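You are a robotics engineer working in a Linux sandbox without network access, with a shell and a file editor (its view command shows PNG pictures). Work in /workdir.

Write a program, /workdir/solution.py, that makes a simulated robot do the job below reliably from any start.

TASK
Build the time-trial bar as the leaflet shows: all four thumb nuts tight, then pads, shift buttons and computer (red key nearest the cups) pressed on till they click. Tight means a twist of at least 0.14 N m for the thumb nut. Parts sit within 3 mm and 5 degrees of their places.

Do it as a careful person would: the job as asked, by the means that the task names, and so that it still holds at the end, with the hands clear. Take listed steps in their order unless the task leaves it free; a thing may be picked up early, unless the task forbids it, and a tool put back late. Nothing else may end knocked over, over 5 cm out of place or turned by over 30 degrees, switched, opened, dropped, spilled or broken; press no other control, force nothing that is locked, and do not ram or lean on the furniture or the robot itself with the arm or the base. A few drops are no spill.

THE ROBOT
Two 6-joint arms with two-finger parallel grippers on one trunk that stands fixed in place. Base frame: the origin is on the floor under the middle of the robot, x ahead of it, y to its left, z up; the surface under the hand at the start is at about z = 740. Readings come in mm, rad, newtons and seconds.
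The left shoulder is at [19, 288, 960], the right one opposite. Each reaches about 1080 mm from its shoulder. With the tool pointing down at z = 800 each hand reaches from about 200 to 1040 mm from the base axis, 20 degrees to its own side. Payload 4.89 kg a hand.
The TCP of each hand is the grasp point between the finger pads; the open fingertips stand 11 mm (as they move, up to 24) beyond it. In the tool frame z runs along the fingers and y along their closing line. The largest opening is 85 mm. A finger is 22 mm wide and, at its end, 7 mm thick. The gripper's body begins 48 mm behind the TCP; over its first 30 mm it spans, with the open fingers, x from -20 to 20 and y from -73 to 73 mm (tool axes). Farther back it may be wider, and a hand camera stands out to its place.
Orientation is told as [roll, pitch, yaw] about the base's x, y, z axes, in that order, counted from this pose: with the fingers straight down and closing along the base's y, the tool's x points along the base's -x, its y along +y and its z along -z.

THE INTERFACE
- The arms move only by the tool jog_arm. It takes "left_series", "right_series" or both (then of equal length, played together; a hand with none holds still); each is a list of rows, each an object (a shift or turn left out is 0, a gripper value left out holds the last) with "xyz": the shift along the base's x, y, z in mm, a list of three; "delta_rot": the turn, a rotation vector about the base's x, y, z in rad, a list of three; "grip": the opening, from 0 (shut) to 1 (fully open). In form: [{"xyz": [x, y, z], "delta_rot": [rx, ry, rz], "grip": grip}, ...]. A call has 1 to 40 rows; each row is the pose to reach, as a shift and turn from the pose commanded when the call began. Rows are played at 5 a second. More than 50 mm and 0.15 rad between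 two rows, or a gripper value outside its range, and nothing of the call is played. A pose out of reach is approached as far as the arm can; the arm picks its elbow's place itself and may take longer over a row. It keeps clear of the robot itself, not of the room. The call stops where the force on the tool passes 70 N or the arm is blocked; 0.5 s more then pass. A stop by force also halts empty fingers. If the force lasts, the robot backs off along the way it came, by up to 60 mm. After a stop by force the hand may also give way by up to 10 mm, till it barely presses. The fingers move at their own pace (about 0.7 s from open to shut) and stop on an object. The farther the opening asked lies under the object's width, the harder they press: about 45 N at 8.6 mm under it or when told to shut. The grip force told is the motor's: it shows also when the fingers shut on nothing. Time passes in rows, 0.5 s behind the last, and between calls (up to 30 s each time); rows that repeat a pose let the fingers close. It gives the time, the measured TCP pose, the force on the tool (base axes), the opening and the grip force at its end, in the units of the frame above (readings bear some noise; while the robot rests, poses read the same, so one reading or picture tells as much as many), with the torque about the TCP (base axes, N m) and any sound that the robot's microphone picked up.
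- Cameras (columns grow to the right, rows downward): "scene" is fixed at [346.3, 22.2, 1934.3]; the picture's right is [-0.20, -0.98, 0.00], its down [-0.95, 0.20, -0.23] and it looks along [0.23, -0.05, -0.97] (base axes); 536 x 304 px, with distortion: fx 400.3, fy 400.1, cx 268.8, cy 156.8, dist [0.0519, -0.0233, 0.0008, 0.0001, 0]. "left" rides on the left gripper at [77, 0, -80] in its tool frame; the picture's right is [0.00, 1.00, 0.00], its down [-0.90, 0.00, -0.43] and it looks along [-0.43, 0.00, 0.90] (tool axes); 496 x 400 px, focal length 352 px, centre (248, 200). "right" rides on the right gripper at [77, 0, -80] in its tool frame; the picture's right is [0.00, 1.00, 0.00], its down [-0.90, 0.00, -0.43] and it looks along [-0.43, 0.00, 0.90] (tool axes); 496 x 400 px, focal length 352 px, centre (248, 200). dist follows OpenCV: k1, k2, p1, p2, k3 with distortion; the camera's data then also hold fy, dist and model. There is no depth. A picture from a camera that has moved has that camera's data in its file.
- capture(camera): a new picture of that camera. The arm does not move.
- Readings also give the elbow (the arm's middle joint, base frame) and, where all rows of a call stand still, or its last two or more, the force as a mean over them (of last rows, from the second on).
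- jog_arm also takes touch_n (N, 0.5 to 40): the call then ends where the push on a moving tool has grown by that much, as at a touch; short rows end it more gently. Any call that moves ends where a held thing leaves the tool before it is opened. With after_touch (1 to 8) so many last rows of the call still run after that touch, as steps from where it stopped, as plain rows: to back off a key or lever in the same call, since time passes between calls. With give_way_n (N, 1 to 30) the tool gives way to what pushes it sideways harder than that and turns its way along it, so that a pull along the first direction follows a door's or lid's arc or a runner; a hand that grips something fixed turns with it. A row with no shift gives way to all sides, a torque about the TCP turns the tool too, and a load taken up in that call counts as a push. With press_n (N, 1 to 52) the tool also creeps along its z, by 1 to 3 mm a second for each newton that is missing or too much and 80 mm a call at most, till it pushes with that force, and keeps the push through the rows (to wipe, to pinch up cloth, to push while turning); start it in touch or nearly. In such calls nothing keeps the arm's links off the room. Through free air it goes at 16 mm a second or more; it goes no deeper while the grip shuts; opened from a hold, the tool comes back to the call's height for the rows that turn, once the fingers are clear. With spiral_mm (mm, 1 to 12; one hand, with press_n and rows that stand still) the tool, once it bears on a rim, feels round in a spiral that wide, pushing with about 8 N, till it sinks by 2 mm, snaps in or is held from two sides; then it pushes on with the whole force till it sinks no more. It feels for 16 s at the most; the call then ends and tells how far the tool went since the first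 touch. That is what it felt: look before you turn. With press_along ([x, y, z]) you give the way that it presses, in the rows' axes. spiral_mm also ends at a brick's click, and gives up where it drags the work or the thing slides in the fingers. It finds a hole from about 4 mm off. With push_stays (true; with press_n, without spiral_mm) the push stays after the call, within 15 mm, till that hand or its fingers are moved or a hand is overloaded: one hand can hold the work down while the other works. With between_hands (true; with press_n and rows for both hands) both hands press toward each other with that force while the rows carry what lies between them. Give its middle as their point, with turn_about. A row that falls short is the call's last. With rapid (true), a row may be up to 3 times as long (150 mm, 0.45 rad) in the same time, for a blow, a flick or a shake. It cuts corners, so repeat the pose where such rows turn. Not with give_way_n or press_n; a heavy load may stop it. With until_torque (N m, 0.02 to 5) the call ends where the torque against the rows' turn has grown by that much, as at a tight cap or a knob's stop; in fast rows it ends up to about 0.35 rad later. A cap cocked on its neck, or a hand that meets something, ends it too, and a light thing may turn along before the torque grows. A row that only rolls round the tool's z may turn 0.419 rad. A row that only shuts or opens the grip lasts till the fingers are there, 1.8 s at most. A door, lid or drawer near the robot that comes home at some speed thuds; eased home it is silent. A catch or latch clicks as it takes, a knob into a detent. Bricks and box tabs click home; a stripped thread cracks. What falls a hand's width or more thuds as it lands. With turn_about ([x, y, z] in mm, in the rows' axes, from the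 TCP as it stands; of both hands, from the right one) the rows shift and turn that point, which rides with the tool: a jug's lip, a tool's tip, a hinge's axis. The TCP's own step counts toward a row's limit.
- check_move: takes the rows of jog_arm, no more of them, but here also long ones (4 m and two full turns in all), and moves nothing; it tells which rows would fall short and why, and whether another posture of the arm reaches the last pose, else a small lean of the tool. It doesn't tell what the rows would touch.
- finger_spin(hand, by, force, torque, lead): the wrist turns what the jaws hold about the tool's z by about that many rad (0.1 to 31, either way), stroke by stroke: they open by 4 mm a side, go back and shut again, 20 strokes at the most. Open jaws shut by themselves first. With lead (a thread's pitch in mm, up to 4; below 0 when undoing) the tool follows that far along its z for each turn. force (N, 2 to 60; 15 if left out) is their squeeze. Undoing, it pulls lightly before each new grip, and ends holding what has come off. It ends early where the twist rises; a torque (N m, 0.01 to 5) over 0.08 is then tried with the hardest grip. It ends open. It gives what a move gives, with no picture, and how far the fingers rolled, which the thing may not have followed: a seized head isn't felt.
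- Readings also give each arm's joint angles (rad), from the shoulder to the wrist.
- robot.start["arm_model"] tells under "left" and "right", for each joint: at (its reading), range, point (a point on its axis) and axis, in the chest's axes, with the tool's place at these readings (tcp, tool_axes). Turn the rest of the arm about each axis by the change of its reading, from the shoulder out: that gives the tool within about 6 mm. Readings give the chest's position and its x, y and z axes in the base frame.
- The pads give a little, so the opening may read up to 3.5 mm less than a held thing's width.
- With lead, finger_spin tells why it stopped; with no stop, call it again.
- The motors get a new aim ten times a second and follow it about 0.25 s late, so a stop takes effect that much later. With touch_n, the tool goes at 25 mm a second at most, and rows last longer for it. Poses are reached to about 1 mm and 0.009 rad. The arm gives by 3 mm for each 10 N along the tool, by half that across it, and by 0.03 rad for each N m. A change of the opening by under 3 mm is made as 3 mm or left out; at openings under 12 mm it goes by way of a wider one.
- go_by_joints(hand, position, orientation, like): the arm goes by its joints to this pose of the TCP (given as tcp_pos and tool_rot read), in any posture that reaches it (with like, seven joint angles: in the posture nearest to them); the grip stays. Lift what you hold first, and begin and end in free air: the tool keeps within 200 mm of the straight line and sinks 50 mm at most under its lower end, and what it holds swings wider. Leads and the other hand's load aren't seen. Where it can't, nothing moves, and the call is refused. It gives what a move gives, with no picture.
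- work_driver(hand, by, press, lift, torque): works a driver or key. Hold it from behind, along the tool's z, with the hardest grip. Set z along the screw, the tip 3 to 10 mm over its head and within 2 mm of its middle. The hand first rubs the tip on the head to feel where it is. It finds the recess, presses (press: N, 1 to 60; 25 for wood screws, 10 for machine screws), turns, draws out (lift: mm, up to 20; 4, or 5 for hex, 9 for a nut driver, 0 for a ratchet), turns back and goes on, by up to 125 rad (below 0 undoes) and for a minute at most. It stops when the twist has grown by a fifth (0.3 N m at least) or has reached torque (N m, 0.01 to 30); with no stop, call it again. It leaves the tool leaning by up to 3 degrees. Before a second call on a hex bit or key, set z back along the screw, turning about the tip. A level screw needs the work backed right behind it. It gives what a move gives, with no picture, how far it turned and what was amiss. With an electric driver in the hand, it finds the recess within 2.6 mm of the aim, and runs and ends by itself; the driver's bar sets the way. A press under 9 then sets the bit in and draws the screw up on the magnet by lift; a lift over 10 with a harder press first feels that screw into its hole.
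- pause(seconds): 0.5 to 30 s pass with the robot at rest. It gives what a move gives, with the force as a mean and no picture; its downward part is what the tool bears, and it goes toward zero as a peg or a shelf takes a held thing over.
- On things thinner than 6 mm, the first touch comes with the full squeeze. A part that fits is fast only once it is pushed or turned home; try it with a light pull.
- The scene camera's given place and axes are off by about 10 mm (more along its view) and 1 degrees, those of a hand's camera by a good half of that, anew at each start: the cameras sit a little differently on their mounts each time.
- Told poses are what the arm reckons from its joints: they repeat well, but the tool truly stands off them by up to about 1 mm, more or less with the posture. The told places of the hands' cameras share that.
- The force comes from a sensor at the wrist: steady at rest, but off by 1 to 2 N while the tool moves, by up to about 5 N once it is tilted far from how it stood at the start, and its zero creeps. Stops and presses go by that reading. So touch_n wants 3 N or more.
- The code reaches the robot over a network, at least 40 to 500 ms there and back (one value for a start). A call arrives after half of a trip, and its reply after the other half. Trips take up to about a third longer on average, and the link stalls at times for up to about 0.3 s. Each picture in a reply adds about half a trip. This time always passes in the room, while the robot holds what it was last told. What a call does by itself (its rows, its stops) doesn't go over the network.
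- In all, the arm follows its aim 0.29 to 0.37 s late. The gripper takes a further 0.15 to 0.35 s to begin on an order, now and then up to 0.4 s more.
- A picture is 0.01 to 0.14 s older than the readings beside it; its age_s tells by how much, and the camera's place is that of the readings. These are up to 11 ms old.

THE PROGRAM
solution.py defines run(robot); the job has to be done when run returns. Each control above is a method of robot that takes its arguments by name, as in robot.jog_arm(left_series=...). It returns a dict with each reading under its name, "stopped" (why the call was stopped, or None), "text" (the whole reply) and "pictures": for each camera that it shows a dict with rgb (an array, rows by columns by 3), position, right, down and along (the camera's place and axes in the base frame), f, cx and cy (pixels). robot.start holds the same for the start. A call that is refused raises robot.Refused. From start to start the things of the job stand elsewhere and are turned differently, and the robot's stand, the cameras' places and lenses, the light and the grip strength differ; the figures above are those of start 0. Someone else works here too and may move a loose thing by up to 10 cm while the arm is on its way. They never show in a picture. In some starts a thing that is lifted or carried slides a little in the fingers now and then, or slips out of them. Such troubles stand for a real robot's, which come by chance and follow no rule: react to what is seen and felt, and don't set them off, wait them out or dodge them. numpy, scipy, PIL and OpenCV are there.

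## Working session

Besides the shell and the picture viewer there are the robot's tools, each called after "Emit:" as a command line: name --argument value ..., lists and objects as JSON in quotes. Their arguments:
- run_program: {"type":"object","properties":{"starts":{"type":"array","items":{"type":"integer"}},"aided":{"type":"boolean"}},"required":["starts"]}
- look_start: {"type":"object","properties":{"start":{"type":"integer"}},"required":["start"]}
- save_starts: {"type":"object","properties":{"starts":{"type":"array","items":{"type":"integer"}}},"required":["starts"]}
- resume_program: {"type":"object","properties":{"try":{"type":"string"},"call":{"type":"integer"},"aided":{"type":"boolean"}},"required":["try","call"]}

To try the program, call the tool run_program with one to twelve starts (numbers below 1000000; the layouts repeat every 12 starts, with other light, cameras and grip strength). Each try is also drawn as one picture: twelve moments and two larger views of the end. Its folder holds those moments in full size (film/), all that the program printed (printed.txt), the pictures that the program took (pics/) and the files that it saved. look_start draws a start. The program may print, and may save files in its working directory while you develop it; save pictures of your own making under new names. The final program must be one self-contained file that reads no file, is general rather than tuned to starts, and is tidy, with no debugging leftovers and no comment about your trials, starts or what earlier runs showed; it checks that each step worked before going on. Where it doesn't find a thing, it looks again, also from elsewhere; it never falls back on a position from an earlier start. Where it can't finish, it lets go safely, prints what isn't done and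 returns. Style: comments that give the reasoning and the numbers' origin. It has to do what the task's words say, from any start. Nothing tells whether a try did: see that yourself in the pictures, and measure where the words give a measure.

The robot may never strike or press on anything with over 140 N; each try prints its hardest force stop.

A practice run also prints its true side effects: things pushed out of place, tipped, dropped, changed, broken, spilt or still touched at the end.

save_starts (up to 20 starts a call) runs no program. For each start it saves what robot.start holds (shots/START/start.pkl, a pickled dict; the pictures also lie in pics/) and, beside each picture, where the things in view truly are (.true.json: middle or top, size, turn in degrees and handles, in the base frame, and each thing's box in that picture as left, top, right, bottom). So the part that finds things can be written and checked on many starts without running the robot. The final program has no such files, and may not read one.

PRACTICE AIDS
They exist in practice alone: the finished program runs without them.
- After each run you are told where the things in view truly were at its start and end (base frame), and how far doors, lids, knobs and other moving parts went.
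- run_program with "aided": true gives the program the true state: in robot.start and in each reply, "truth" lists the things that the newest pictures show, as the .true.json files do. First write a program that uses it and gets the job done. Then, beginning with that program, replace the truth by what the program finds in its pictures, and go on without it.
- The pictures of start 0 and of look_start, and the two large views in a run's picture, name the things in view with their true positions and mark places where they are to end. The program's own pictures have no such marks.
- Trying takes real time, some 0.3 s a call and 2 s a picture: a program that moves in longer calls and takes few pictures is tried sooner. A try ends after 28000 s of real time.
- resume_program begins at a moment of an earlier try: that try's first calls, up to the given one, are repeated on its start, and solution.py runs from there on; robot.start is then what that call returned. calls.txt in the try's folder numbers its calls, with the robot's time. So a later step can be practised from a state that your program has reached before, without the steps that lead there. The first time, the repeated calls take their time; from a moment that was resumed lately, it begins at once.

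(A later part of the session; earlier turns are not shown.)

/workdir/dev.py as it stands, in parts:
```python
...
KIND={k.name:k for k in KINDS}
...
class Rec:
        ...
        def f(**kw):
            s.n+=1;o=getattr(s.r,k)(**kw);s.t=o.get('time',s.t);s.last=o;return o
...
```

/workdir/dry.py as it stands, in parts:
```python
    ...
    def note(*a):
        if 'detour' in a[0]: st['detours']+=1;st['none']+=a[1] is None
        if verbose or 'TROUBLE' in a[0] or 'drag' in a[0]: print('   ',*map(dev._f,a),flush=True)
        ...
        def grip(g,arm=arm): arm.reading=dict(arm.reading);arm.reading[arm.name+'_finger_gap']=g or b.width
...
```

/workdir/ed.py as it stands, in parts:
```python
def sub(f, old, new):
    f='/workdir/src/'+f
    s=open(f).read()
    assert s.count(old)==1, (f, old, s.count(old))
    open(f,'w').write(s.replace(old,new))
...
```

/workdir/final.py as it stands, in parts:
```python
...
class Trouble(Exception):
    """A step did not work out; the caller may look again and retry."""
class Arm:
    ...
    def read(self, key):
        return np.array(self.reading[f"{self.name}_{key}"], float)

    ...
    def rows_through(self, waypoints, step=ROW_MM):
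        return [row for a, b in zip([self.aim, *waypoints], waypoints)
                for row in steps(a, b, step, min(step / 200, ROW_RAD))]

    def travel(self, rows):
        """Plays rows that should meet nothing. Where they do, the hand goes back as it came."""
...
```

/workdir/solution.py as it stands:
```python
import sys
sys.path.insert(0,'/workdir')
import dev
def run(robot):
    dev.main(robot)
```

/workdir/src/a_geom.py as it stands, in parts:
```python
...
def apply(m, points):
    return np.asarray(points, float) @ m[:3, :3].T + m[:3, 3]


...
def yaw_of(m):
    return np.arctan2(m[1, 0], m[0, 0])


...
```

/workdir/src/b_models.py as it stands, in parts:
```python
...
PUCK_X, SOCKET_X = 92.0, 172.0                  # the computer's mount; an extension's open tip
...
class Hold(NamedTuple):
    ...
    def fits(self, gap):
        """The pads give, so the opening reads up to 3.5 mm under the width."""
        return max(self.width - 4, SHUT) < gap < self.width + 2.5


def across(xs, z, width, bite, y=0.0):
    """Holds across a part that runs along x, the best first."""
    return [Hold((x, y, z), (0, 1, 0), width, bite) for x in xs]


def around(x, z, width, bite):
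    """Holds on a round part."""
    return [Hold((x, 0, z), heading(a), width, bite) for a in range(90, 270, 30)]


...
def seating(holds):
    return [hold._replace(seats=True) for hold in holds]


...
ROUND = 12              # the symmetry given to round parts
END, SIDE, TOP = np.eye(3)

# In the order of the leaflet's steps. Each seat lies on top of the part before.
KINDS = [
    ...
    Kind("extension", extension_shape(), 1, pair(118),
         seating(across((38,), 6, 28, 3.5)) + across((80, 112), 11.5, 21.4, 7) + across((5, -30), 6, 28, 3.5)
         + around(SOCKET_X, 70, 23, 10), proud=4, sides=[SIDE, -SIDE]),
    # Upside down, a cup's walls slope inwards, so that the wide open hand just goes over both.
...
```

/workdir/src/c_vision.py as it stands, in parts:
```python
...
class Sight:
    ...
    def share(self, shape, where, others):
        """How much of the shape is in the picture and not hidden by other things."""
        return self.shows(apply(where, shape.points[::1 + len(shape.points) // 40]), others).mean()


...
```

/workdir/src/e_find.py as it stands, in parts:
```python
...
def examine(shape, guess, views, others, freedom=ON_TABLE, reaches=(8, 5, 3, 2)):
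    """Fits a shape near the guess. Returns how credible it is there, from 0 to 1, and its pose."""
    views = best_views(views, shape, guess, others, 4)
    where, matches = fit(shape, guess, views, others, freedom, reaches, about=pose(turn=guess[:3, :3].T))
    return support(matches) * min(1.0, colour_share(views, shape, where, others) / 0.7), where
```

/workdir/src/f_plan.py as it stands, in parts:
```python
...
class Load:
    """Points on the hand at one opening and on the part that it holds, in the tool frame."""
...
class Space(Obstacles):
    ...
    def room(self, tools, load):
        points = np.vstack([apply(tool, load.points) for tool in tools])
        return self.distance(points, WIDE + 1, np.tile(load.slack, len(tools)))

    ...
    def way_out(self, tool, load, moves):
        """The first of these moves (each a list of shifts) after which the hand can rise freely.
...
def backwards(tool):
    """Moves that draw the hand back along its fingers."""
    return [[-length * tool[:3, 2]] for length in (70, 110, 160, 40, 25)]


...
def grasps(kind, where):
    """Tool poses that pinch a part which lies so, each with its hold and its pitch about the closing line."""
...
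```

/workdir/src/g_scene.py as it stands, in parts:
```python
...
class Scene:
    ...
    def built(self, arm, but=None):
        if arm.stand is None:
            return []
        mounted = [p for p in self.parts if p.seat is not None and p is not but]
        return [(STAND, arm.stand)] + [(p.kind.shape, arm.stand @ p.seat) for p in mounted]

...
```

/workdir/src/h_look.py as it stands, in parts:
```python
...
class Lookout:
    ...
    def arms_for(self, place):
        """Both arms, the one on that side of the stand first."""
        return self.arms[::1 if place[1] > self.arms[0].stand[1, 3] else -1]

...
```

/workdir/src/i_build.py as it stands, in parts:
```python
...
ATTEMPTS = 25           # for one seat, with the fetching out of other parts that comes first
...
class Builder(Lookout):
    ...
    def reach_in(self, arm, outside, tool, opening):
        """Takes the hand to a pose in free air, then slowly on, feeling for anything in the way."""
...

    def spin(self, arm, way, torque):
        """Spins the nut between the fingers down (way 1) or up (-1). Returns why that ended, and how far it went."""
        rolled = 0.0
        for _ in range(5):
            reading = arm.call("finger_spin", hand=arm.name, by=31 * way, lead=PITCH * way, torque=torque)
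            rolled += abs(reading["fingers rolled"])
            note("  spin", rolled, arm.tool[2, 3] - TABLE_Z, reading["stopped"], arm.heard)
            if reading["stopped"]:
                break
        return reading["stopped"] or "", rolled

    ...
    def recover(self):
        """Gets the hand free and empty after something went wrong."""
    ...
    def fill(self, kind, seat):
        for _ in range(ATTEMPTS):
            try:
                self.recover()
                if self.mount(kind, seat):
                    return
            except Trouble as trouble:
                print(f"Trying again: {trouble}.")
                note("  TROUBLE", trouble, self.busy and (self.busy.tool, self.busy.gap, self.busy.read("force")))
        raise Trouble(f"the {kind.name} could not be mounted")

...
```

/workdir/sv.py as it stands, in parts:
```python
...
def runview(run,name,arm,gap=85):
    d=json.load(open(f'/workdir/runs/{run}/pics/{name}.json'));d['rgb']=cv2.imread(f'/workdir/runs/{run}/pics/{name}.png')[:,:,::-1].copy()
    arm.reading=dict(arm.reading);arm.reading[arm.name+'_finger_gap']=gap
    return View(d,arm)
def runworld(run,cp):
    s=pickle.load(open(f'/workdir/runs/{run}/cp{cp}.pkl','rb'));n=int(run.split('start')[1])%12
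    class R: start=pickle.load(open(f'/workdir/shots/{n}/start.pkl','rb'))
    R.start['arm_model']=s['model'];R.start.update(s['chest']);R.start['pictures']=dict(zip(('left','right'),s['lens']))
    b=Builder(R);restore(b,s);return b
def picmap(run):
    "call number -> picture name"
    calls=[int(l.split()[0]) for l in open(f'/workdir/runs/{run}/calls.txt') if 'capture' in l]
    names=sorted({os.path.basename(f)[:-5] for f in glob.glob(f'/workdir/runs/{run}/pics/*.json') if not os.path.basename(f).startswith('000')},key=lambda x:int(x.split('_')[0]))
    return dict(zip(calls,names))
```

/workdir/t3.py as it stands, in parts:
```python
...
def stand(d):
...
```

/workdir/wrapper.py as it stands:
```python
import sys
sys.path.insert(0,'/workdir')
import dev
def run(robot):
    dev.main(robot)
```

```bash
cd /workdir && sed -n 111,152p runs/043_start116/log.txt | cut -c1-170; sed -n 310,339p runs/043_start116/log.txt | cut -c1-170
```

```text
[319 624s] STEP extension [  0.  55. 118.]
[319 624s]   rss 354
[327 641s]   inspect extension 0.99 [-0.36 -1.73  0.29] [-0.02  0.09  0.42]
[327 641s]   take extension right hold[38.0, 0.0, 6.0] tilt 0.09 room 7.62 1
[334 654s]   gripped 28.20 50.7 [0.  0.1 1.9] [ 0.01  0.02 -0.09] [0.09 0.02 0.08]
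[338 660s]   held 0.78 [-0.19 -0.04  0.2 ] [-0.05  0.22  0.06]
[338 660s]   line up [-0.36  0.02 19.28] [ 0.01 -0.01  0.11] stand [ 0.    0.21 -0.23] [-0.03  0.07 -0.08]
[340 663s]   held 0.80 [-0.03 -0.03  0.13] [ 0.09  0.06 -0.16]
[340 663s]   line up [-0.52 -0.07  0.73] [ 0.11  0.18 -0.03] stand [0.37 0.15 0.02] [ 0.    0.12 -0.07]
[342 665s]   held 0.79 [0.02 0.02 0.  ] [ 0.05 -0.09 -0.03]
[342 665s]   line up [-0.17 -0.08  0.26] [-0.14  0.08  0.17] stand [0.4  0.28 0.02] [ 0.    0.11 -0.08]
[343 670s]   lowered 1.04 [-0.5  0.4  0.4] 
[343 670s]   let go [ 0.07 -0.14  1.04] [-0.07  0.19  0.11]
[346 674s]   seated 0.92 [-0.26  0.22  2.88] [-0.36  2.91  0.31]
[346 674s] STEP extension [  0. -55. 118.]
[346 674s]   rss 354
[348 677s] set aside extension [521.44 463.47 739.99] [ -0.09   0.02 -14.63] 14 True
[354 692s]   inspect extension 0.64 [ 0.71 -0.32  1.04] [ 0.25 -0.13  0.23]
[354 692s]   found extension 0.30 [522.07 463.03 741.03] [  0.24  -0.14 -14.37]
[354 692s]   detour 3
[358 705s]   inspect extension 0.76 [ 0.43 -0.25  0.48] [0.12 0.08 0.15]
[358 705s]   found extension 0.46 [521.79 463.13 740.47] [  0.08   0.11 -14.46]
[358 705s]   take extension left hold[172.0, 0.0, 70.0] tilt 24.14 room 7.60 1
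[358 705s]   detour 3
[366 728s]   gripped 23.00 51.0 [ 0.1 -0.8  0.1] [0.4  0.38 0.02] [-0.23  0.38  0.08]
[367 730s]   detour 4
[372 752s]   set down [615.43 394.33 741.04] [   0.02    0.19 -134.63]
[375 757s]   detour 2
[377 769s]   detour 2
[383 792s]   inspect extension 0.86 [-0.26 -0.89  0.05] [0.01 0.09 0.31]
[383 792s]   take extension right hold[38.0, 0.0, 6.0] tilt 12.09 room 7.62 1
[390 807s]   gripped 28.20 50.9 [-0.2  0.4  1.1] [ 0.09  0.61 -0.08] [ 0.15 -0.23 -0.04]
[394 816s]   held 0.82 [-0.22  0.23  0.09] [ 0.32 -0.24  0.03]
[394 816s]   line up [-0.65  0.37 18.67] [ 0.24 -0.22  0.1 ] stand [ 0.02 -0.42 -0.02] [0.09 0.05 0.09]
[396 818s]   held 0.79 [-0.29  0.2   0.02] [ 0.28 -0.29  0.03]
[396 818s]   line up [ 0.05 -0.38  0.18] [ 0.11 -0.02  0.25] stand [-0.17 -0.93 -0.21] [0.09 0.05 0.08]
[397 822s]   lowered 24.60 [-0.2  0.1 -3.7] 
[398 841s]   felt -1.10 [ 6.8 12.6 -4.2] None 
[398 841s]   let go [-0.58  0.47 -1.1 ] [ 0.31 -0.42  1.65]
[403 848s]   seated 0.91 [0.19 0.13 2.48] [-0.13  2.47  1.25]
[403 848s] STEP cup [  0.  55. 130.]
[403 848s]   rss 354
[748 2126s] STEP shift button [172.  55. 197.]
[748 2126s]   rss 354
[756 2139s]   inspect shift button 0.86 [0.05 0.43 0.58] [-0.01  0.01  0.  ]
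[756 2139s]   take shift button left hold[0, 0, 15] tilt 0.01 room 7.50 1
[763 2152s]   gripped 23.00 51.3 [ 1.1 -0.6  1.2] [-0.2  -0.37  0.44] [ 0.1  -0.24  0.16]
[767 2159s]   held 0.89 [-0.17  0.02 -0.  ] [0.02 0.07 0.  ]
[767 2159s]   line up [-0.18  0.43 19.09] [ 0.29  0.13 -0.13] stand [-0.44 -0.08 -0.01] [ 0.   -0.    0.01]
[773 2167s]   held 0.87 [-0.2  -0.03 -0.01] [-0.06  0.15  0.01]
[773 2167s]   line up [-0.27 -0.07 -0.07] [-0.18  0.29  0.01] stand [-0.25 -0.07 -0.07] [ 0.    0.01 -0.02]
[774 2170s]   lowered 7.93 [-0.1  0.1  1. ] 
[775 2174s]   felt 1.83 [ 0.5 -0.6  1.9] stopped in row 3 (left hand): it sank and bears again, or is held from two sides; the commanded pose is now th 
[776 2176s]   press 12 198.66 [-0.4 -0.2 10.9] 
[777 2178s]   press 20 198.56 [-1.4  0.5 19.5] 
[778 2181s]   press 28 197.46 [-2.2  1.3 26.8] snap
[778 2181s]   let go [-0.64  0.57  0.53] [-0.09 -0.76 -0.11]
[785 2190s]   seated 0.93 [-0.48  0.45  0.06] [-0.07 -0.02  0.05]
[785 2190s] STEP shift button [172. -55. 197.]
[785 2190s]   rss 354
[789 2197s]   inspect shift button 0.99 [ 0.15  0.11 -0.14] [-0.03 -0.01  0.  ]
[789 2197s]   take shift button left hold[0, 0, 15] tilt 12.03 room 6.59 1
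[796 2209s]   gripped 22.70 50.1 [ 0.7 -0.8  0.3] [ 0.27 -0.23  0.85] [-0.16  0.05  0.08]
[800 2215s]   held 0.87 [-0.35  0.37 -0.01] [ 0.17 -0.04  0.02]
[800 2215s]   line up [-0.94  0.31 19.05] [-0.07  0.14  0.03] stand [-0.01 -0.23 -0.02] [ 0.01  0.   -0.01]
[802 2217s]   held 0.77 [-0.47  0.26 -0.03] [-0.11  0.16  0.01]
[802 2217s]   line up [ 0.17  0.26 -0.77] [-0.32  0.22 -0.03] stand [-0.04  0.11 -0.09] [ 0.01  0.01 -0.  ]
[803 2221s]   lowered 9.33 [ 1.  -0.9  1.1] 
[804 2227s]   felt 0.34 [ 1.5 -1.6  1.3] stopped in row 3 (left hand): it sank and bears again, or is held from two sides; the commanded pose is now th snap
[804 2227s]   let go [1.15 3.26 0.34] [-0.37 -0.22 -0.12]
[807 2230s]   seated 0.31 [ 0.14  0.51 -1.59] [-0.27  0.8  -0.03]
[807 2230s] STEP computer [ 92.   0. 118.]
```

```bash
cd /workdir && for r in runs/0{36,37,41,43}_start*; do [ -f $r/log.txt ] && awk -v r=$r '/STEP/{k=$4} k=="extension"&&/seated|felt|let go/{print r, $0}' $r/log.txt | sed 's/  */ /g' | cut -c6-130; done | grep -v "let go"
```

```text
037_start100 [569 1192s] seated 0.94 [-0.13 -0.27 2.85] [-0.16 2.84 -0.12]
037_start100 [636 1343s] seated 0.98 [-0.48 0.69 2.69] [-0.43 2.68 -0.07]
037_start101 [469 953s] seated 0.97 [-0.2 0.42 2.76] [-0.39 2.65 0.07]
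037_start101 [544 1083s] seated 0.98 [-0.22 0.17 3.37] [-0.58 1.73 0.04]
037_start102 [596 998s] seated 0.98 [-0.09 0.55 3.02] [-0.51 2.42 -0.09]
037_start102 [668 1118s] seated 0.98 [-0.4 -0.14 3.4 ] [0.23 2.45 0.09]
037_start103 [440 718s] seated 0.98 [ 0.37 -0.18 2.4 ] [ 0.19 2.02 -0.19]
037_start103 [617 1046s] seated 0.85 [ 0.47 -0.12 2.74] [-0.16 1.64 -0.15]
037_start105 [506 976s] seated 0.98 [-0.08 0.49 2.4 ] [-0.26 2.78 0.02]
037_start105 [660 1266s] seated 0.95 [-0.22 -0.07 3.36] [0.41 2.47 0.29]
037_start106 [365 567s] seated 0.91 [-0.45 0.44 3.1 ] [-0.3 1.54 0. ]
037_start106 [437 687s] seated 0.97 [-0.01 -0.22 3.27] [-0.16 1.66 -0.04]
037_start107 [525 953s] seated 0.95 [-0.25 0.49 3.69] [ 0.25 3.65 -0.27]
037_start107 [571 1033s] seated 0.96 [-0.86 -0.26 3.62] [-0.05 2.22 0.26]
041_start108 [689 1512s] seated 0.98 [-0.75 -0.2 3.26] [ 0.11 1.99 -0.13]
041_start108 [770 1669s] seated 0.98 [-0.43 0.09 3.52] [0.35 2.05 0.12]
041_start109 [539 1152s] seated 0.99 [-0.16 -0.35 3.68] [ 0.68 3.06 -0.12]
041_start109 [606 1281s] seated 0.92 [ 0.52 -0.41 1.41] [-0.36 0.64 0.42]
041_start110 [495 859s] seated 0.98 [-0.22 0.14 3.26] [-0.78 1.77 -0.16]
041_start110 [544 946s] seated 0.95 [0.04 0.02 2.95] [-0.11 2.59 0.41]
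041_start111 [715 1512s] seated 0.95 [ 0.28 -0.31 2.79] [ 0.26 2.14 -0.17]
041_start111 [822 1727s] seated 0.94 [-0.09 0.07 3.23] [ 0.81 3.03 -0.1 ]
043_start112 [305 621s] seated 0.98 [-0.39 0.33 3.18] [ 0.04 2.62 -0.08]
043_start112 [350 720s] seated 0.95 [-0.08 0.02 1.77] [ 0.19 0.74 -0.09]
043_start115 [372 710s] seated 0.99 [ 0.34 -0.06 2.02] [ 0.06 2.24 -0.31]
043_start115 [423 812s] seated 0.95 [-0.15 0.61 3.15] [ 0.27 1.86 -0.04]
043_start116 [346 674s] seated 0.92 [-0.26 0.22 2.88] [-0.36 2.91 0.31]
043_start116 [398 841s] felt -1.10 [ 6.8 12.6 -4.2] None 
043_start116 [403 848s] seated 0.91 [0.19 0.13 2.48] [-0.13 2.47 1.25]
043_start117 [357 558s] seated 0.98 [-1.07 -0.24 4.64] [0.79 2.9 0.03]
043_start117 [385 596s] seated 0.96 [-0.93 0.11 4.43] [-0.49 2.91 0.35]
```

```bash
cd /workdir && cat sv.py; sed -n 1,120p src/e_find.py; grep -n "STEP\|DROPPED\|TROUBLE" runs/041_start111/log.txt | sed 's/  */ /g' | cut -c1-140 | tail -50
```

```text
from dev import *
import json
def load(n,run='012'):
    d=pickle.load(open(f'/workdir/runs/{run}_start{n}/shots.pkl','rb'))
    arms={'left':FakeArm(),'right':FakeArm()}
    vs=[]
    for h,t,p in d['shots']:
        v=View(p,arms[h]);v.tag=(h,t);vs.append(v)
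    return arms,vs
def truth(n):
    out=[]
    for c in ('scene','left','right'):
        for t in json.load(open(f'/workdir/shots/{n}/pics/000_{c}.true.json'))['things']:
            if not any(u['centre']==t['centre'] for u in out): out.append(t)
    return out
def silhouette(v,things):
    m=np.zeros(v.rgb.shape[:2],np.uint8)
    for sh,T in things:
        for s in sh.solids:
            q=apply(inv(v.camera)@T,s.corners)
            if (q[:,2]>3).sum()<3: continue
            uv=v.focal*q[:,:2]/np.maximum(q[:,2:],3)+v.centre
            cv2.fillConvexPoly(m,cv2.convexHull(uv.round().astype(np.int32)),1)
    return m
def mosaic(vs,h=0,cell=2.,x0=150,x1=1250,y0=-950,y1=750):
    X,Y=np.meshgrid(np.arange(x1,x0,-cell),np.arange(y1,y0,-cell),indexing='ij');P=np.dstack([X,Y,np.full_like(X,740+h)])
    L=[]
    for v in vs:
        uv=v.project(P);m=cv2.dilate(silhouette(v,[v.fingers]),np.ones((9,9)))
        uvf=np.clip(uv,-5,5000).astype(np.float32)
        ok=cv2.remap(1-m,uvf[...,0],uvf[...,1],cv2.INTER_NEAREST)>0
        im=v.sample(v.rgb,uv).astype(np.float32);im[~ok]=np.nan;L.append(im)
    import warnings;warnings.simplefilter('ignore')
    return np.nan_to_num(np.nanmedian(L,0)).astype(np.uint8)[:,:,::-1].copy()
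def runview(run,name,arm,gap=85):
    d=json.load(open(f'/workdir/runs/{run}/pics/{name}.json'));d['rgb']=cv2.imread(f'/workdir/runs/{run}/pics/{name}.png')[:,:,::-1].copy()
    arm.reading=dict(arm.reading);arm.reading[arm.name+'_finger_gap']=gap
    return View(d,arm)
def runworld(run,cp):
    s=pickle.load(open(f'/workdir/runs/{run}/cp{cp}.pkl','rb'));n=int(run.split('start')[1])%12
    class R: start=pickle.load(open(f'/workdir/shots/{n}/start.pkl','rb'))
    R.start['arm_model']=s['model'];R.start.update(s['chest']);R.start['pictures']=dict(zip(('left','right'),s['lens']))
    b=Builder(R);restore(b,s);return b
def picmap(run):
    "call number -> picture name"
    calls=[int(l.split()[0]) for l in open(f'/workdir/runs/{run}/calls.txt') if 'capture' in l]
    names=sorted({os.path.basename(f)[:-5] for f in glob.glob(f'/workdir/runs/{run}/pics/*.json') if not os.path.basename(f).startswith('000')},key=lambda x:int(x.split('_')[0]))
    return dict(zip(calls,names))


# ---------------------------------------------------------------------------------------------
# Finding: pictures are laid onto level planes, where a shape's outline is slid over them
# ---------------------------------------------------------------------------------------------

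CELL, LEVEL, DIRECTIONS = 2.5, 5.0, 8       # mm across, mm in height, bins of edge direction


def pattern(shape, rest=np.eye(4)):
    """Rows (x, y, z, direction) along the shape's outline and marks from above, and points of its colour."""
    corners = apply(rest, shape.corners)
    eye = apply(inv(rest), np.r_[corners[:, :2].mean(0), 5000])
    index, is_outline = shape.edges_seen(eye)
    tangents = shape.tangents[index] @ rest[:3, :3].T
    keep = (is_outline | shape.is_mark[index]) & (abs(tangents[:, 2]) < 0.9)
    edges = np.c_[apply(rest, shape.points[index]), np.arctan2(tangents[:, 1], tangents[:, 0])][keep]
    chance = shape.lengths[index][keep]
    some = np.random.default_rng(0).choice(len(edges), min(60, len(edges)), replace=False, p=chance / chance.sum())
    colour, painted = shape.paint(rest)
    return edges[some], {colour: apply(rest, painted[:20])}


def leaflet_corner(side):
    """The pattern of one lower corner of a leaflet, which is seldom in view as a whole."""
    along, y = np.arange(0.0, 160, 10), side * LEAFLET_WIDTH / 2
    bottom = [(0, y - side * t, 0, np.pi / 2) for t in along]
    upright = [(0.57 * z, y, z, 0) for z in along // 40 * 20]
    paper = np.array([(0.57 * z, y - side * (t + 10), z) for z in (10, 40) for t in along])
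    # The bare table beside it tells the corner from the printed frames.
    return np.array(bottom + upright), {"white": paper, "bare": grid((10, 30), y + side * np.array([15, 30]), (0,))}


class TableMap:
    """What several views show together of a rectangle of the table and of the space above it."""

    def __init__(self, views, known, low, high):
        self.low = np.array(low, float)
        self.size = tuple(np.ceil((np.array(high) - low) / CELL).astype(int))
        self.views = [(view, view.clear_of(known)) for view in views]
        self.cache = {}

    def layers(self, height):
        """For each view: a function that lays an image onto this level, where it is seen, and how far off."""
        cells = np.array([[0, CELL, self.low[0]], [CELL, 0, self.low[1]], [0, 0, TABLE_Z + height], [0, 0, 1]])
        rows, columns = (i.astype(np.float32) for i in np.ogrid[:self.size[0], :self.size[1]])
        for view, clear in self.views:
            to_camera = (inv(view.camera) @ cells)[:3]
            lens = np.array([[view.focal, 0, view.centre[0]], [0, view.focal, view.centre[1]], [0, 0, 1]])
            lay = functools.partial(cv2.warpPerspective, M=lens @ to_camera, dsize=self.size[::-1],
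                                    flags=cv2.INTER_LINEAR | cv2.WARP_INVERSE_MAP)
            a, b, c = to_camera[2].astype(np.float32)
            depth = a * columns + b * rows + c
            seen = lay(clear.astype(np.float32)) * (depth > 20)
            if seen.any():
                yield view, lay, seen, depth

    def mean(self, height, feature, channels=()):
        """A feature's mean over the views; near ones count more, as they show more."""
        total, weights = np.zeros(channels + self.size, np.float32), np.full(self.size, 0.02, np.float32)
        for view, lay, seen, depth in self.layers(height):
            weight = seen / np.maximum(depth / 300, 1) ** 3
            total += weight * feature(view, lay)
            weights += weight
        return total / weights

    def edges(self, height):
        """For each direction, how clearly the views agree on an edge that runs that way."""
        def doubled_angle(view, lay):
            image = lay(np.log(view.tone + 0.15))
            dx, dy = (cv2.Sobel(image, -1, *order, scale=1 / 8) for order in ((0, 1), (1, 0)))
            add = np.ones((1, 3), np.float32)
            a, b = cv2.transform(dy * dy - dx * dx, add), cv2.transform(-2 * dx * dy, add)
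            return np.array([a, b]) / (np.hypot(a, b) + 0.003)    # half weight at 3 % a cell: above soft shadows
        if height not in self.cache:
            a, b = self.mean(height, doubled_angle, (2,))
            angles = 2 * np.pi * np.arange(DIRECTIONS, dtype=np.float32) / DIRECTIONS
            self.cache[height] = [to_bytes(cv2.GaussianBlur(np.maximum(a * np.cos(t) + b * np.sin(t), 0), (0, 0), 0.6))
                                  for t in angles]
        return self.cache[height]

    def tints(self, height, colour):
        if (height, colour) not in self.cache:
            self.cache[height, colour] = to_bytes(self.mean(height, lambda view, lay: lay(view.tint(colour))))
        return self.cache[height, colour]

    def along(self, images, points, yaw):
        """The mean over these points, each in its own image, for every place of the origin."""
        total = np.zeros(self.size, np.uint16)
        for image, shift in zip(images, (apply(flat(0, 0, 0, yaw), points[:, :3])[:, :2] / CELL).round().astype(int)):
            if np.all(abs(shift) < self.size):
                target = tuple(slice(max(0, -s), n - max(0, s)) for s, n in zip(shift, self.size))
                total[target] += image[tuple(slice(max(0, s), n - max(0, -s)) for s, n in zip(shift, self.size))]
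        return total / np.float32(255 * len(points))

    def search(self, edges, patches, yaws, count):
        """The poses on the table at which outline and colour suit a pattern best, with their scores."""
        step = LEVEL if np.ptp(edges[:, 2]) < 100 else 4 * LEVEL
        # Both long sides have to show: one alone could be any straight edge.
        sides = np.array_split(edges[edges[:, 1].argsort()], 2)
        best, best_yaw = np.zeros(self.size, np.float32), np.zeros(self.size)
        for yaw in yaws:
            score = np.ones(self.size, np.float32)
            for colour, points in patches.items():
                tints = [self.tints(2 * step * round(z / step / 2), colour) for z in points[:, 2]]
                score *= self.along(tints, points, yaw)
            for side in sides:
                fields = [self.edges(step * round(z / step))[round((direction + yaw) / np.pi * DIRECTIONS) % DIRECTIONS]
                          for z, direction in side[:, 2:]]
                score *= np.sqrt(self.along(fields, side, yaw))
            best_yaw[score > best] = yaw
            np.maximum(best, score, out=best)
        peaks = np.argwhere((best == cv2.dilate(best, np.ones((9, 9)))) & (best > 0.08))
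        peaks = sorted(map(tuple, peaks), key=lambda cell: -best[cell])[:count]
        return [(float(best[cell]), flat(*(self.low + CELL * np.array(cell)), TABLE_Z, best_yaw[cell]))
                for cell in peaks]

    def long_line(self, axis, span, search):
        """Where, within search, an edge of the table lies that crosses this axis; None if none shows.

23:[99 143s] STEP red riser [ 0. 55. 80.]
33:[117 214s] TROUBLE injected drop [ 642.14 -17.96 1009.89] [-179.83 0.17 -156.51] 35.20 [0.2 0.2 0. ]
34:[118 216s] DROPPED extension [ 41.67 67.37 270.04] [-179.77 0.05 -156.49]
53:[234 527s] STEP red riser [ 0. -55. 80.]
59:[250 556s] TROUBLE injected drop [ 584.27 -170.92 930.49] [179.83 0.23 178.74] 39.60 [-0.3 -0.3 0.5]
60:[251 558s] DROPPED red riser [-16.19 -85.55 190.53] [179.87 0.19 178.77]
75:[296 636s] STEP silver riser [ 0. 55. 100.]
82:[313 670s] TROUBLE injected drop [ 729.7 -462.87 922.42] [179.83 0. 115.48] 39.60 [ 0. -0.3 0.4]
83:[314 672s] DROPPED silver riser [ 129.57 -377.44 182.46] [179.88 -0.1 115.51]
97:[355 742s] STEP silver riser [ 0. -55. 100.]
115:[399 825s] TROUBLE injected drop [587.11 103.08 926.63] [179.89 -12.03 135.19] 39.60 [-0.3 0.4 -0.8]
116:[400 827s] DROPPED silver riser [-13.35 188.88 186.66] [-179.92 -11.83 135.08]
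141:[480 952s] STEP bridge [ 0. 0. 110.]
148:[497 984s] TROUBLE injected drop [645.13 -85.55 949.98] [180. 0.69 180. ] 36.00 [0. 0.2 0.5]
149:[498 985s] DROPPED bridge [ 44.74 -0.13 209.82] [-179.96 0.54 -179.97]
186:[632 1318s] STEP extension [ 0. 55. 118.]
213:[715 1512s] STEP extension [ 0. -55. 118.]
224:[751 1580s] TROUBLE injected drop [ 638.68 -238.92 914.6 ] [-179.89 -0.11 -179.71] 40.00 [-0.1 -0.5 0.5]
225:[752 1582s] DROPPED extension [ 38.23 -153.93 174.65] [-179.96 -0.15 -179.69]
246:[822 1727s] STEP cup [ 0. 55. 130.]
253:[839 1759s] TROUBLE injected drop [473.99 -8.79 930.07] [165.68 0.23 172.09] 14.80 [-2.1 1.4 -0.7]
254:[840 1760s] DROPPED cup [-126.64 76.78 190.23] [165.76 0.26 172.11]
268:[885 1842s] STEP cup [ 0. -55. 130.]
275:[902 1877s] TROUBLE injected drop [602.85 -95.97 949.8 ] [-165.22 -11.75 177.08] 14.80 [-1.5 0.6 0.9]
276:[903 1878s] DROPPED cup [ 2.36 -10.67 209.78] [-165.18 -11.78 177.1 ]
304:[986 2099s] STEP thumb nut [-22. 55. 134.]
322:[1019 2297s] STEP thumb nut [-22. -55. 134.]
328:[1036 2326s] TROUBLE injected drop [ 546.88 -199.02 949.67] [-180. 0.17 -179.71] 32.40 [0.5 0. 0.3]
329:[1037 2327s] DROPPED thumb nut [ -53.76 -113.95 209.75] [ 179.98 0.25 -179.8 ]
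337:[1073 2387s] TROUBLE injected drop [741.23 81.62 950.39] [179.77 -0.11 178.97] 31.60 [-0.9 0.3 -0.8]
338:[1074 2388s] DROPPED thumb nut [140.69 167.4 210.04] [179.96 -0.15 179.5 ]
356:[1123 2610s] STEP thumb nut [ 22. 55. 134.]
368:[1159 2674s] TROUBLE injected drop [565.75 -53.4 949.99] [179.77 -0.11 180. ] 31.60 [ 0.2 -0.1 0.7]
369:[1160 2675s] DROPPED thumb nut [-34.66 31.67 209.96] [ 179.81 -0.04 -179.97]
388:[1210 2902s] STEP thumb nut [ 22. -55. 134.]
411:[1264 3144s] STEP pad [ 0. 55. 134.]
417:[1281 3172s] TROUBLE injected drop [601.16 -31.34 942.68] [179.71 0. 179.83] 66.00 [-0.5 0.7 -0.6]
418:[1282 3174s] DROPPED pad [ -0.05 55.08 203.38] [179.79 -0.04 179.96]
426:[1318 3236s] TROUBLE injected drop [ 570.79 -274.36 950.18] [-180. -0.11 -168.48] 66.00 [ 0.8 -0.1 0.4]
427:[1319 3238s] DROPPED pad [ -29.62 -189.38 210.29] [ 179.86 -0.04 -168.46]
466:[1452 3560s] STEP pad [ 0. -55. 134.]
501:[1560 3776s] STEP shift button [172. 55. 197.]
507:[1577 3803s] TROUBLE injected drop [730.57 55.39 983.35] [ 179.77 -0.11 -179.71] 35.20 [ 0.1 0.3 -0.9]
508:[1578 3804s] DROPPED shift button [130.85 141.01 243.24] [ 179.96 -0.15 -179.58]
540:[1778 4170s] STEP shift button [172. -55. 197.]
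560:[1899 4430s] TROUBLE injected drop [527.25 292. 809.4 ] [179.89 -17.88 179.03] 35.50 [ 0.4 -0.2 -0.1]
561:[1900 4432s] DROPPED shift button [-73.46 377.32 68.81] [179.97 -17.91 179.02]
587:[1985 4633s] STEP computer [ 92. 0. 118.]
594:[2000 4668s] TROUBLE injected drop [692.46 -85.42 933.76] [180. 0.29 179.89] 58.00 [ 0.3 -0.1 0.7]
595:[2001 4670s] DROPPED computer [ 91.96 0. 193.97] [-179.96 0.25 179.91]
```

```bash
cd /workdir && cat src/f_plan.py
```

```text
# ---------------------------------------------------------------------------------------------
# Planning: where the hand, what it holds and the arm's links keep clear of everything
# ---------------------------------------------------------------------------------------------

LINK_RADIUS = 70.0      # the wrist's housings stand out about that far from the joints
CLEAR_OF_TRUNK = 250.0  # the least x of the TCP
NEAR, WIDE = 4.0, 15.0  # room to keep in slow straight moves, and in fast ones
OVERHEAD = TABLE_Z + 240        # with the TCP at this height the hand clears all that is built
TALLEST = 88.0          # of the loose parts
LEVERS = np.array([700, 700, 500, 260, 260, 100])   # about how many mm the hand moves for a rad of each joint


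@functools.cache
def hand_skin(gap):
    solids = finger_solids(gap)
    return np.r_[Body(solids[:2] + solids[3:5]).skin(4), Body(solids[2::3]).skin(7), Body(BODY_SOLIDS).skin(11)]


class Load:
    """Points on the hand at one opening and on the part that it holds, in the tool frame."""

    def __init__(self, gap, kind=None, held=None):
        self.gap, self.holds = gap, kind is not None
        self.points = hand_skin(round(gap))
        # The hand's body is modelled more coarsely than the fingers, so it gets more room.
        self.slack = 4 * ramp(-self.points[:, 2], 10, 100)
        if kind:
            self.points = np.r_[self.points, apply(held, kind.skin)]
            self.slack = np.r_[self.slack, np.zeros(len(kind.skin))]

    def over_table(self, tool):
        return (apply(tool, self.points)[:, 2] - self.slack).min() - TABLE_Z


class Obstacles:
    """Bodies with their poses."""

    def __init__(self, things):
        self.things = things
        bounds = np.array([apply(where, body.bounds) for body, where in things]).reshape(-1, 8, 3)
        self.low, self.high = bounds.min(1), bounds.max(1)

    def distance(self, points, up_to, slack=0.0):
        """The least distance from the points to the things, less each point's slack; up_to at most."""
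        slack = np.broadcast_to(slack, len(points))
        least, reach, columns = up_to, up_to + slack.max(), points.T.copy()
        close = np.all((self.low < columns.max(1) + reach) & (self.high > columns.min(1) - reach), axis=1)
        for k in np.flatnonzero(close):
            near, (body, where) = within(columns, self.low[k] - reach, self.high[k] + reach), self.things[k]
            if len(near):
                least = min(least, (body.distance(apply(inv(where), points[near]), reach) - slack[near]).min())
        return least


def swing(a, b, turn):
    """Rows from a to b that go round the vertical by this angle, which may be the long way."""
    back = flat(0, 0, 0, -turn) @ b
    n = int(max(gap_between(a, b)[0] / (0.8 * ROW_MM), (abs(turn) + gap_between(a, back)[1]) / ROW_RAD)) + 1
    return [pose(blend(a, b, s)[:3, 3], (flat(0, 0, 0, s * turn) @ blend(a, back, s))[:3, :3])
            for s in np.arange(1, n + 1) / n]


class Space(Obstacles):
    """The room that one arm has among some things."""

    def __init__(self, arm, things):
        super().__init__(things)
        self.arm = arm

    def plus(self, shape, where):
        return Space(self.arm, self.things + [(shape, where)])

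    def room(self, tools, load):
        points = np.vstack([apply(tool, load.points) for tool in tools])
        return self.distance(points, WIDE + 1, np.tile(load.slack, len(tools)))

    def slack(self, joints):
        """How far the links keep clear, in mm, or the joints within their limits, in 0.01 rad."""
        tool, (_, _, elbow, wrist, knuckle, _), _ = self.arm.forward(joints)
        links = np.r_[np.linspace(elbow, wrist, 7), [knuckle]]
        return min(links[:, 2].min() - TABLE_Z - LINK_RADIUS, self.distance(links, WIDE, LINK_RADIUS),
                   tool[0, 3] - CLEAR_OF_TRUNK, 100 * ((self.arm.limits - joints[:, None]) * (-1, 1)).min())

    def ease(self, tool, load):
        return min(self.room([tool], load), load.over_table(tool))

    def posture(self, tools, near=None):
        """The joint angles at the last of these poses, or None if the arm can't pass through them all."""
        for tool in tools:
            near = self.arm.solve(tool, near)
            if near is None or self.slack(near) < 0:
                return None
        return near

    def clear(self, start, end, load, need):
        """Whether the load keeps this much room on the straight way between two poses."""
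        way = steps(start, end, 9, 0.05)
        return all(self.distance(apply(tool, load.points), need + 1, load.slack) >= need for tool in way)

    def rise(self, tool, load, height):
        """The pose at this height that the hand can rise to, or None.

        At the edge of its reach the arm has to straighten the fingers or draw in as it rises.
        """
        if height <= tool[2, 3]:
            return tool
        top = at_height(tool, height)
        inward = 0.5 * (height - tool[2, 3]) * unit((self.arm.pivots[0] - tool[:3, 3]) * [1, 1, 0])
        for end in (top, upright(top), shifted(top, inward)):
            way = steps(tool, end, 80, 0.3)
            if self.posture([tool, *way]) is not None:
                need = min(NEAR, self.room([tool], load) - 0.5)
                return end if self.clear(tool, end, load, need) and min(map(load.over_table, way)) > 0 else None
        return None

    def way_out(self, tool, load, moves):
        """The first of these moves (each a list of shifts) after which the hand can rise freely.

        Returns its waypoints, or None. Where the hand starts tight, it only must not get tighter.
        """
        need = min(NEAR, self.room([tool], load) - 0.5)
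        for shifts in moves:
            path = [tool] + [shifted(tool, by) for by in np.cumsum(shifts, axis=0)]
            if (all(self.clear(a, b, load, need) for a, b in zip(path, path[1:])) and self.room(path[-1:], load) > NEAR
                    and self.posture(path) is not None and self.rise(path[-1], load, OVERHEAD) is not None):
                return path[1:]
        return None

    def wind_out(self, tool, load):
        """Waypoints that work a part out from under the bar by shifts and turns, from a random tree; or None."""
        need, random = min(NEAR + 1, self.room([tool], load) - 0.5), np.random.default_rng(0)

        def free_rows(a, b):
            return list(itertools.takewhile(lambda row: self.room([row], load) >= need, steps(a, b, 7, 0.03)))

        def free(a, b):
            return len(free_rows(a, b)) == len(steps(a, b, 7, 0.03))

        tree = [[shifted(tool, (0, 0, 5))]]
        for _ in range(500):
            way = tree[random.integers(len(tree) // 2, len(tree))]
            x, y, z, yaw = random.normal(size=4) * (60, 60, 10, 0.6) * random.integers(2, size=4)
            rows = free_rows(way[-1], pose(way[-1][:3, 3] + (x, y, abs(z)), (flat(0, 0, 0, yaw) @ way[-1])[:3, :3]))
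            if len(rows) > 1 and self.posture(rows[-1:], self.arm.solve(tool)) is not None:
                tree.append(way + rows[-1:])
                up = self.way_out(rows[-1], load, [[(0, 0, 30)]])
                if up:
                    return straightened(tree[-1], free) + up
        return None

    def routes(self, goal, load):
        """Ways from the arm's pose to the goal, as rows: first those that go up, across and down."""
        arm, start = self.arm, self.arm.aim
        there = self.posture([goal])
        if there is None or self.ease(goal, load) < NEAR / 2:
            return
        if close(start, goal, 12, 0.1):
            yield [goal]
        # The wrist can't roll all the way round, so the joints tell which way to turn.
        by_joints = ((there - arm.joints) * arm.axes[:, 2])[[0, 5]].sum()
        # A loose part may have been moved unseen, so long ways rather go over the top of them all.
        floors = (TALLEST + WIDE, WIDE) if norm((goal - start)[:2, 3]) > 50 else (WIDE,)
        heights = [min(start[2, 3], goal[2, 3]), *np.arange(OVERHEAD - 180, OVERHEAD + 270, 30)]
        for floor, height in itertools.product(floors, heights):
            if min(load.over_table(at_height(end, max(height, end[2, 3]))) for end in (start, goal)) < floor:
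                continue
            a, b = (self.rise(end, load, height) for end in (start, goal))
            if a is None or b is None:
                continue
            across = swing(a, b, by_joints + wrap(yaw_of(b) - yaw_of(a) - by_joints))
            if (min(map(load.over_table, [a, *across])) > WIDE and self.room([a, *across], load) > WIDE
                    and self.posture(across[::-3][::-1], arm.joints) is not None):
                # The arm lags by 0.3 s and would cut the corners, so they are held for a moment.
                up = steps(start, a, ROW_MM, ROW_RAD) + [a] if a is not start else []
                down = [b, b] + steps(b, goal, ROW_MM, ROW_RAD) if b is not goal else []
                yield up + across + down
        here = arm.solve(start, arm.joints)
        corners = self.detour(arm.joints if here is None else here, there, load)
        note("  detour", corners and len(corners))
        if corners:
            yield arm.rows_through([arm.forward(joints)[0] for a, b in zip(corners, corners[1:])
                                    for joints in [a, *between(a, b, 30), b]], 20)

    def detour(self, start, goal, load):
        """The postures at the corners of a free way, from two random trees that grow together; or None."""
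        def margins(joints):
            tool = self.arm.forward(joints)[0]
            # The links' radius holds some room already. The last margin is WIDE where the fingers lean by 45 degrees.
            return np.array([self.room([tool], load), load.over_table(tool), self.slack(joints) + WIDE / 2,
                             WIDE - 100 * (tool[2, 2] + 0.7)])

        def free(joints):
            # From an end that is tight, the way only has to widen slowly.
            need = np.min([least + 0.04 * norm(LEVERS * (joints - end)) for end, least in ends], axis=0)
            return np.all(margins(joints) >= np.minimum(need, WIDE))

        def grow(tree, aim):
            branch = tree[norm(LEVERS * (np.array([each[-1] for each in tree]) - aim)).argmin()]
            reached = list(itertools.takewhile(free, between(branch[-1], aim)))
            if reached:
                tree.append(branch + reached[-1:])
            return bool(reached)

        ends = [(end, margins(end) - 0.5) for end in (start, goal)]
        trees, random = ([[start]], [[goal]]), self.arm.random
        for turn in range(1500):
            own, other = trees[turn % 2], trees[1 - turn % 2]
            aim = own[random.integers(len(own))][-1] + random.normal(size=6) * random.choice((10, 40, 120)) / LEVERS
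            if grow(own, aim) and grow(other, own[-1][-1]) and np.allclose(own[-1][-1], other[-1][-1]):
                return straightened(trees[0][-1] + trees[1][-1][-2::-1], lambda a, b: all(map(free, between(a, b))))
        return None


def straightened(way, free):
    """The way without the corners that can be cut."""
    corners = way[:1]
    while len(way) > 1:
        way = next((way[k:] for k in range(len(way) - 1, 1, -1) if free(way[0], way[k])), way[1:])
        corners.append(way[0])
    return corners


def between(a, b, mm=10):
    """Postures from just after a to b, about so far apart at the hand."""
    return np.linspace(a, b, int(norm(LEVERS * (b - a)) / mm) + 2)[1:]


def upright(tool):
    """The pose with the fingers turned straight down by the shortest way."""
    lean = np.arccos(np.clip(-tool[2, 2], -1, 1)) * unit(np.cross(tool[:3, 2], (0, 0, -1)))
    return pose(tool[:3, 3], Rotation.from_rotvec(lean).as_matrix() @ tool[:3, :3])


def backwards(tool):
    """Moves that draw the hand back along its fingers."""
    return [[-length * tool[:3, 2]] for length in (70, 110, 160, 40, 25)]


def lifts(tool):
    """Moves that take a part off the table: up, back, or just off the table and out sideways."""
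    sideways = [[(0, 0, 5), length * heading(a), (0, 0, 30)]
                for length in (15, 30, 50, 80, 120) for a in range(0, 360, 30)]
    return [[(0, 0, 35)], *backwards(tool), *sideways]


def grasps(kind, where):
    """Tool poses that pinch a part which lies so, each with its hold and its pitch about the closing line."""
    pitches = np.radians((0, 12, -12, 24, -24, 36, -36, 48, -48, 58, -58, 65))
    for hold in kind.holds:
        centre, axis = apply(where, hold.centre), where[:3, :3] @ hold.axis
        if abs(axis[2]) > 0.72:
            continue
        for y, pitch in itertools.product((axis, -axis), pitches):
            z = Rotation.from_rotvec(pitch * y).apply(unit(y[2] * y - [0, 0, 1]))
            x = np.cross(y, z)
            # A leaning finger is lowest at one corner; the pinch moves there, 7 of its 11 mm off the middle.
            # Under the wing, a finger that leans far may have to lie lower than that.
            options = [(off * np.clip(x[2] / 0.6, -1, 1), hold) for off in ((7, 0) if abs(pitch) > 0.9 else (7,))]
            if kind.symmetry == ROUND and abs(pitch) < 0.5:
                # A small part that lies against something is taken with the fingers' edges.
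                options += [(off, hold._replace(seats=False)) for off in (7, -7)]
            for off_middle, each in options:
                tip = centre + hold.bite * z + off_middle * x
                tip[2] = max(tip[2], TABLE_Z + 1.5 + 11 * abs(x[2]) + 16 * abs(y[2]))
                yield pose(tip - tip_reach(hold.width) * z, np.c_[x, y, z]), each, abs(pitch)


def leanings(pitches, yaw_step):
    """The tool's axes at these pitches about the closing line, all round the vertical; in degrees."""
    return Rotation.from_euler("yz", grid(pitches, range(0, 360, yaw_step)) * (-1, 1), degrees=True).as_matrix() @ DOWN


def touching(point, axes):
    """The tool pose that has the lowest corner of the shut fingertips on the point."""
    return pose(point - axes @ (-11 * np.clip(axes[2, 0] / 0.1, -1, 1), 0, tip_reach(0)), axes)


def viewpoints(target, distance):
    """Tool poses from which the camera has the target this far ahead, just under the fingertips."""
    in_tool = apply(CAMERA_MOUNT, distance * unit((0, 0.1, 1)))
    return [pose(target - axes @ in_tool, axes) for axes in leanings((0, -20, 25), 45)]
```

```bash
cd /workdir && grep -n "def examine" -A22 src/e_find.py; grep -n "def built" -A14 src/g_scene.py; cat > t100.py <<'E'
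from sv import *
import sys,re
run=sys.argv[1];pm=picmap(run)
cps=sorted(int(f.split('cp')[-1][:-4]) for f in glob.glob(f'runs/{run}/cp*.pkl'))
calls=sorted(int(os.path.basename(f)[1:5]) for f in glob.glob(f'runs/{run}/k*_seated.jpg')+glob.glob(f'runs/{run}/k*_lineup.jpg'))
K=KIND['extension'];worlds={}
for c in calls:
    cp=max(x for x in cps if x<c)
    if cp not in worlds: worlds[cp]=runworld(run,cp)
    b=worlds[cp];arm=b.arms[0 if 'left' in pm[c] else 1]
    ex=[p for p in b.scene.parts if p.kind is K and p.seat is not None]
    if not ex or not os.path.exists(f'runs/{run}/k{c:04d}_seated.jpg'): continue
    v=runview(run,pm[c],arm,40);out=[]
    for p in sorted(ex,key=lambda p:-p.seat[1,3]):
        where=arm.stand@p.seat;oth=b.scene.built(arm,p)
        sh=v.share(K.shape,where,oth)
        bel,T=examine(K.shape,where,[v],oth,(1,1,2,0.02,0.04,0.03))
        out.append(f"share {sh:.2f} bel {bel:.2f} yaw {deg(yaw_of(inv(where)@T)):5.2f} tip {apply(inv(where)@T,(172,0,11))[1]:5.1f}")
    print(c,arm.name[0],' | '.join(out))
E
python3 t100.py 041_start111; python3 t100.py 043_start116
```

```text
179:def examine(shape, guess, views, others, freedom=ON_TABLE, reaches=(8, 5, 3, 2)):
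180-    """Fits a shape near the guess. Returns how credible it is there, from 0 to 1, and its pose."""
181-    views = best_views(views, shape, guess, others, 4)
182-    where, matches = fit(shape, guess, views, others, freedom, reaches, about=pose(turn=guess[:3, :3].T))
183-    return support(matches) * min(1.0, colour_share(views, shape, where, others) / 0.7), where
58:    def built(self, arm, but=None):
59-        if arm.stand is None:
60-            return []
61-        mounted = [p for p in self.parts if p.seat is not None and p is not but]
62-        return [(STAND, arm.stand)] + [(p.kind.shape, arm.stand @ p.seat) for p in mounted]
63-
64-    def shapes(self, arm, but=None):
65-        """All things of known shape, which may hide others in a picture."""
66-        return self.built(arm, but) + self.leaflets + [(p.kind.shape, p.pose) for p in self.loose() if p is not but]
67-
68-    def fixed(self, arm):
69-        others = [body for other, body in self.parked.items() if other is not arm]
70-        return self.clutter + self.walls + others + [(KNOCK, tool) for tool in arm.knocks]
71-
72-    def space(self, arm, but=None):
822 r share 0.35 bel 0.71 yaw -0.10 tip  -0.5
885 l share 0.38 bel 0.12 yaw  0.36 tip   0.6 | share 0.17 bel 0.76 yaw -0.03 tip   0.0
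986 r share 0.10 bel 0.44 yaw  0.02 tip   0.2 | share 0.53 bel 0.25 yaw  1.81 tip   5.9
1019 l share 0.33 bel 0.87 yaw -0.08 tip  -0.7 | share 0.20 bel 1.00 yaw  0.33 tip   0.7
1123 l share 0.00 bel 0.00 yaw  0.00 tip   0.0 | share 0.35 bel 0.83 yaw  1.18 tip   3.0
1210 l share 0.57 bel 0.96 yaw -0.11 tip  -0.7 | share 0.25 bel 0.98 yaw  1.22 tip   3.0
1264 r share 0.12 bel 0.50 yaw -0.45 tip  -1.2 | share 0.62 bel 0.76 yaw  1.16 tip   3.5
1452 l share 0.57 bel 0.64 yaw -0.13 tip  -0.6 | share 0.20 bel 0.82 yaw  1.26 tip   3.5
1560 r share 0.12 bel 0.84 yaw -0.71 tip  -2.5 | share 0.57 bel 0.50 yaw  1.16 tip   3.3
1778 l share 0.68 bel 0.78 yaw  0.07 tip  -0.2 | share 0.68 bel 0.84 yaw  1.05 tip   3.6
1985 l share 0.45 bel 0.92 yaw  0.16 tip   0.1 | share 0.57 bel 0.70 yaw  1.14 tip   3.6
2053 l share 0.47 bel 0.79 yaw  0.03 tip  -0.3 | share 0.38 bel 0.74 yaw  1.04 tip   3.6
403 r share 0.07 bel 0.30 yaw -1.69 tip  -5.4
498 l share 0.35 bel 0.42 yaw -0.93 tip  -2.7 | share 0.17 bel 0.86 yaw  1.30 tip   4.3
525 r share 0.15 bel 0.56 yaw  0.22 tip   0.7 | share 0.55 bel 0.48 yaw  1.15 tip   2.7
562 l share 0.33 bel 0.78 yaw  0.13 tip   0.6 | share 0.17 bel 1.00 yaw  1.15 tip   3.1
591 r share 0.05 bel 0.57 yaw -0.13 tip  -0.3 | share 0.47 bel 0.81 yaw  1.25 tip   3.7
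618 r share 0.62 bel 0.97 yaw  0.15 tip   0.6 | share 0.42 bel 0.90 yaw  0.61 tip   2.1
673 l share 0.00 bel 0.00 yaw  0.00 tip   0.0 | share 0.55 bel 0.88 yaw  1.21 tip   3.6
717 l share 0.72 bel 0.83 yaw  0.18 tip   0.9 | share 0.42 bel 0.90 yaw  1.52 tip   4.8
748 r share 0.17 bel 0.86 yaw -0.36 tip  -1.0 | share 0.57 bel 0.45 yaw  1.46 tip   4.4
785 l share 0.65 bel 0.82 yaw  0.16 tip   0.6 | share 0.65 bel 0.92 yaw  1.11 tip   4.0
807 l share 0.45 bel 0.91 yaw  0.30 tip   0.8 | share 0.57 bel 0.71 yaw  1.69 tip   4.3
848 r share 0.47 bel 0.82 yaw -0.19 tip  -0.6 | share 0.33 bel 0.71 yaw  0.84 tip   2.8
```

```bash
cd /workdir && cp -r src src_bak_043 && cat ed.py && python3 - <<'E'
from ed import *
sub('src/b_models.py','''END, SIDE, TOP = np.eye(3)
''','''END, SIDE, TOP = np.eye(3)
TUBE_HOLDS = across((80, 112), 11.5, 21.4, 7)       # on the level length of an extension's tube
''')
sub('src/b_models.py','''         seating(across((38,), 6, 28, 3.5)) + across((80, 112), 11.5, 21.4, 7) + across((5, -30), 6, 28, 3.5)
         + around(SOCKET_X, 70, 23, 10), proud=4, sides=[SIDE, -SIDE]),''','''         seating(across((38,), 6, 28, 3.5)) + TUBE_HOLDS + across((5, -30), 6, 28, 3.5) + around(SOCKET_X, 70, 23, 10),
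         proud=4, sides=[SIDE, -SIDE]),''')
sub('src/i_build.py','''    def spin(self, arm, way, torque):''','''    def centre(self, y):
        """The play of its holes lets an extension's tip stand up to 4 mm aside. A pinch on its tube centres it."""
        part = next(p for p in self.scene.parts if p.kind.name == "extension" and p.seat[1, 3] == y)
        for arm in self.arms_for(apply(self.arms[0].stand, part.seat[:3, 3])):
            space, hand = self.scene.space(arm), Load(TUBE_HOLDS[-1].width + 14)
            for tool, hold, _ in grasps(part.kind, arm.stand @ part.seat):
                way = hold is TUBE_HOLDS[-1] and space.room([tool], hand) > 2 and space.way_out(tool, hand, backwards(tool))
                if way:
                    self.reach_in(arm, way[-1], tool, hand.gap)
                    arm.grip(0)
                    pinched = hold.fits(arm.gap)
                    note("  centre", arm.name, arm.gap, arm.read("force"), inv(tool) @ arm.tool, inv(arm.stand) @ tool)
                    arm.grip(hand.gap)
                    arm.travel(arm.rows_through(way, 8))
                    if pinched:
                        return
                    raise Trouble("the fingers didn't shut on the extension")

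    def spin(self, arm, way, torque):''')
sub('src/i_build.py','''        for _ in range(ATTEMPTS):
            try:
                self.recover()
''','''        for attempt in range(ATTEMPTS):
            try:
                self.recover()
                # The rear nut, being the first on its side, clamps the extension as it stands.
                if kind.fastening == "screw" and seat[0, 3] < 0 and attempt < 4:
                    self.centre(seat[1, 3])
''')
E
echo runs/043_start116/cp525.pkl > resume.txt; cp wrapper.py solution.py; awk 'length>120' src/*.py | cut -c1-150
```

```text
def sub(f, old, new):
    f='/workdir/src/'+f
    s=open(f).read()
    assert s.count(old)==1, (f, old, s.count(old))
    open(f,'w').write(s.replace(old,new))
def between(f, a, b, new):
    f='/workdir/src/'+f
    s=open(f).read()
    assert s.count(a)==1, (f,a,s.count(a))
    i=s.index(a); j=s.index(b,i+1) if b else len(s)
    open(f,'w').write(s[:i]+new+s[j:])
        note("  take", kind.name, arm.name, grasp.hold, "tilt", np.degrees(np.pi - tilt_of(tool)), "room", grasp.room, len(grasp.way_out))
            belief, fitted = examine(kind.shape, where, views[-1:], self.scene.built(arm, part), (2, 2, 2, 0.02, 0.02, 0.03))Traceback (most recent call last):
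  File "<stdin>", line 2, in <module>
  File "/workdir/ed.py", line 3, in sub
    s=open(f).read()
      ~~~~^^^
FileNotFoundError: [Errno 2] No such file or directory: '/workdir/src/src/b_models.py'
```

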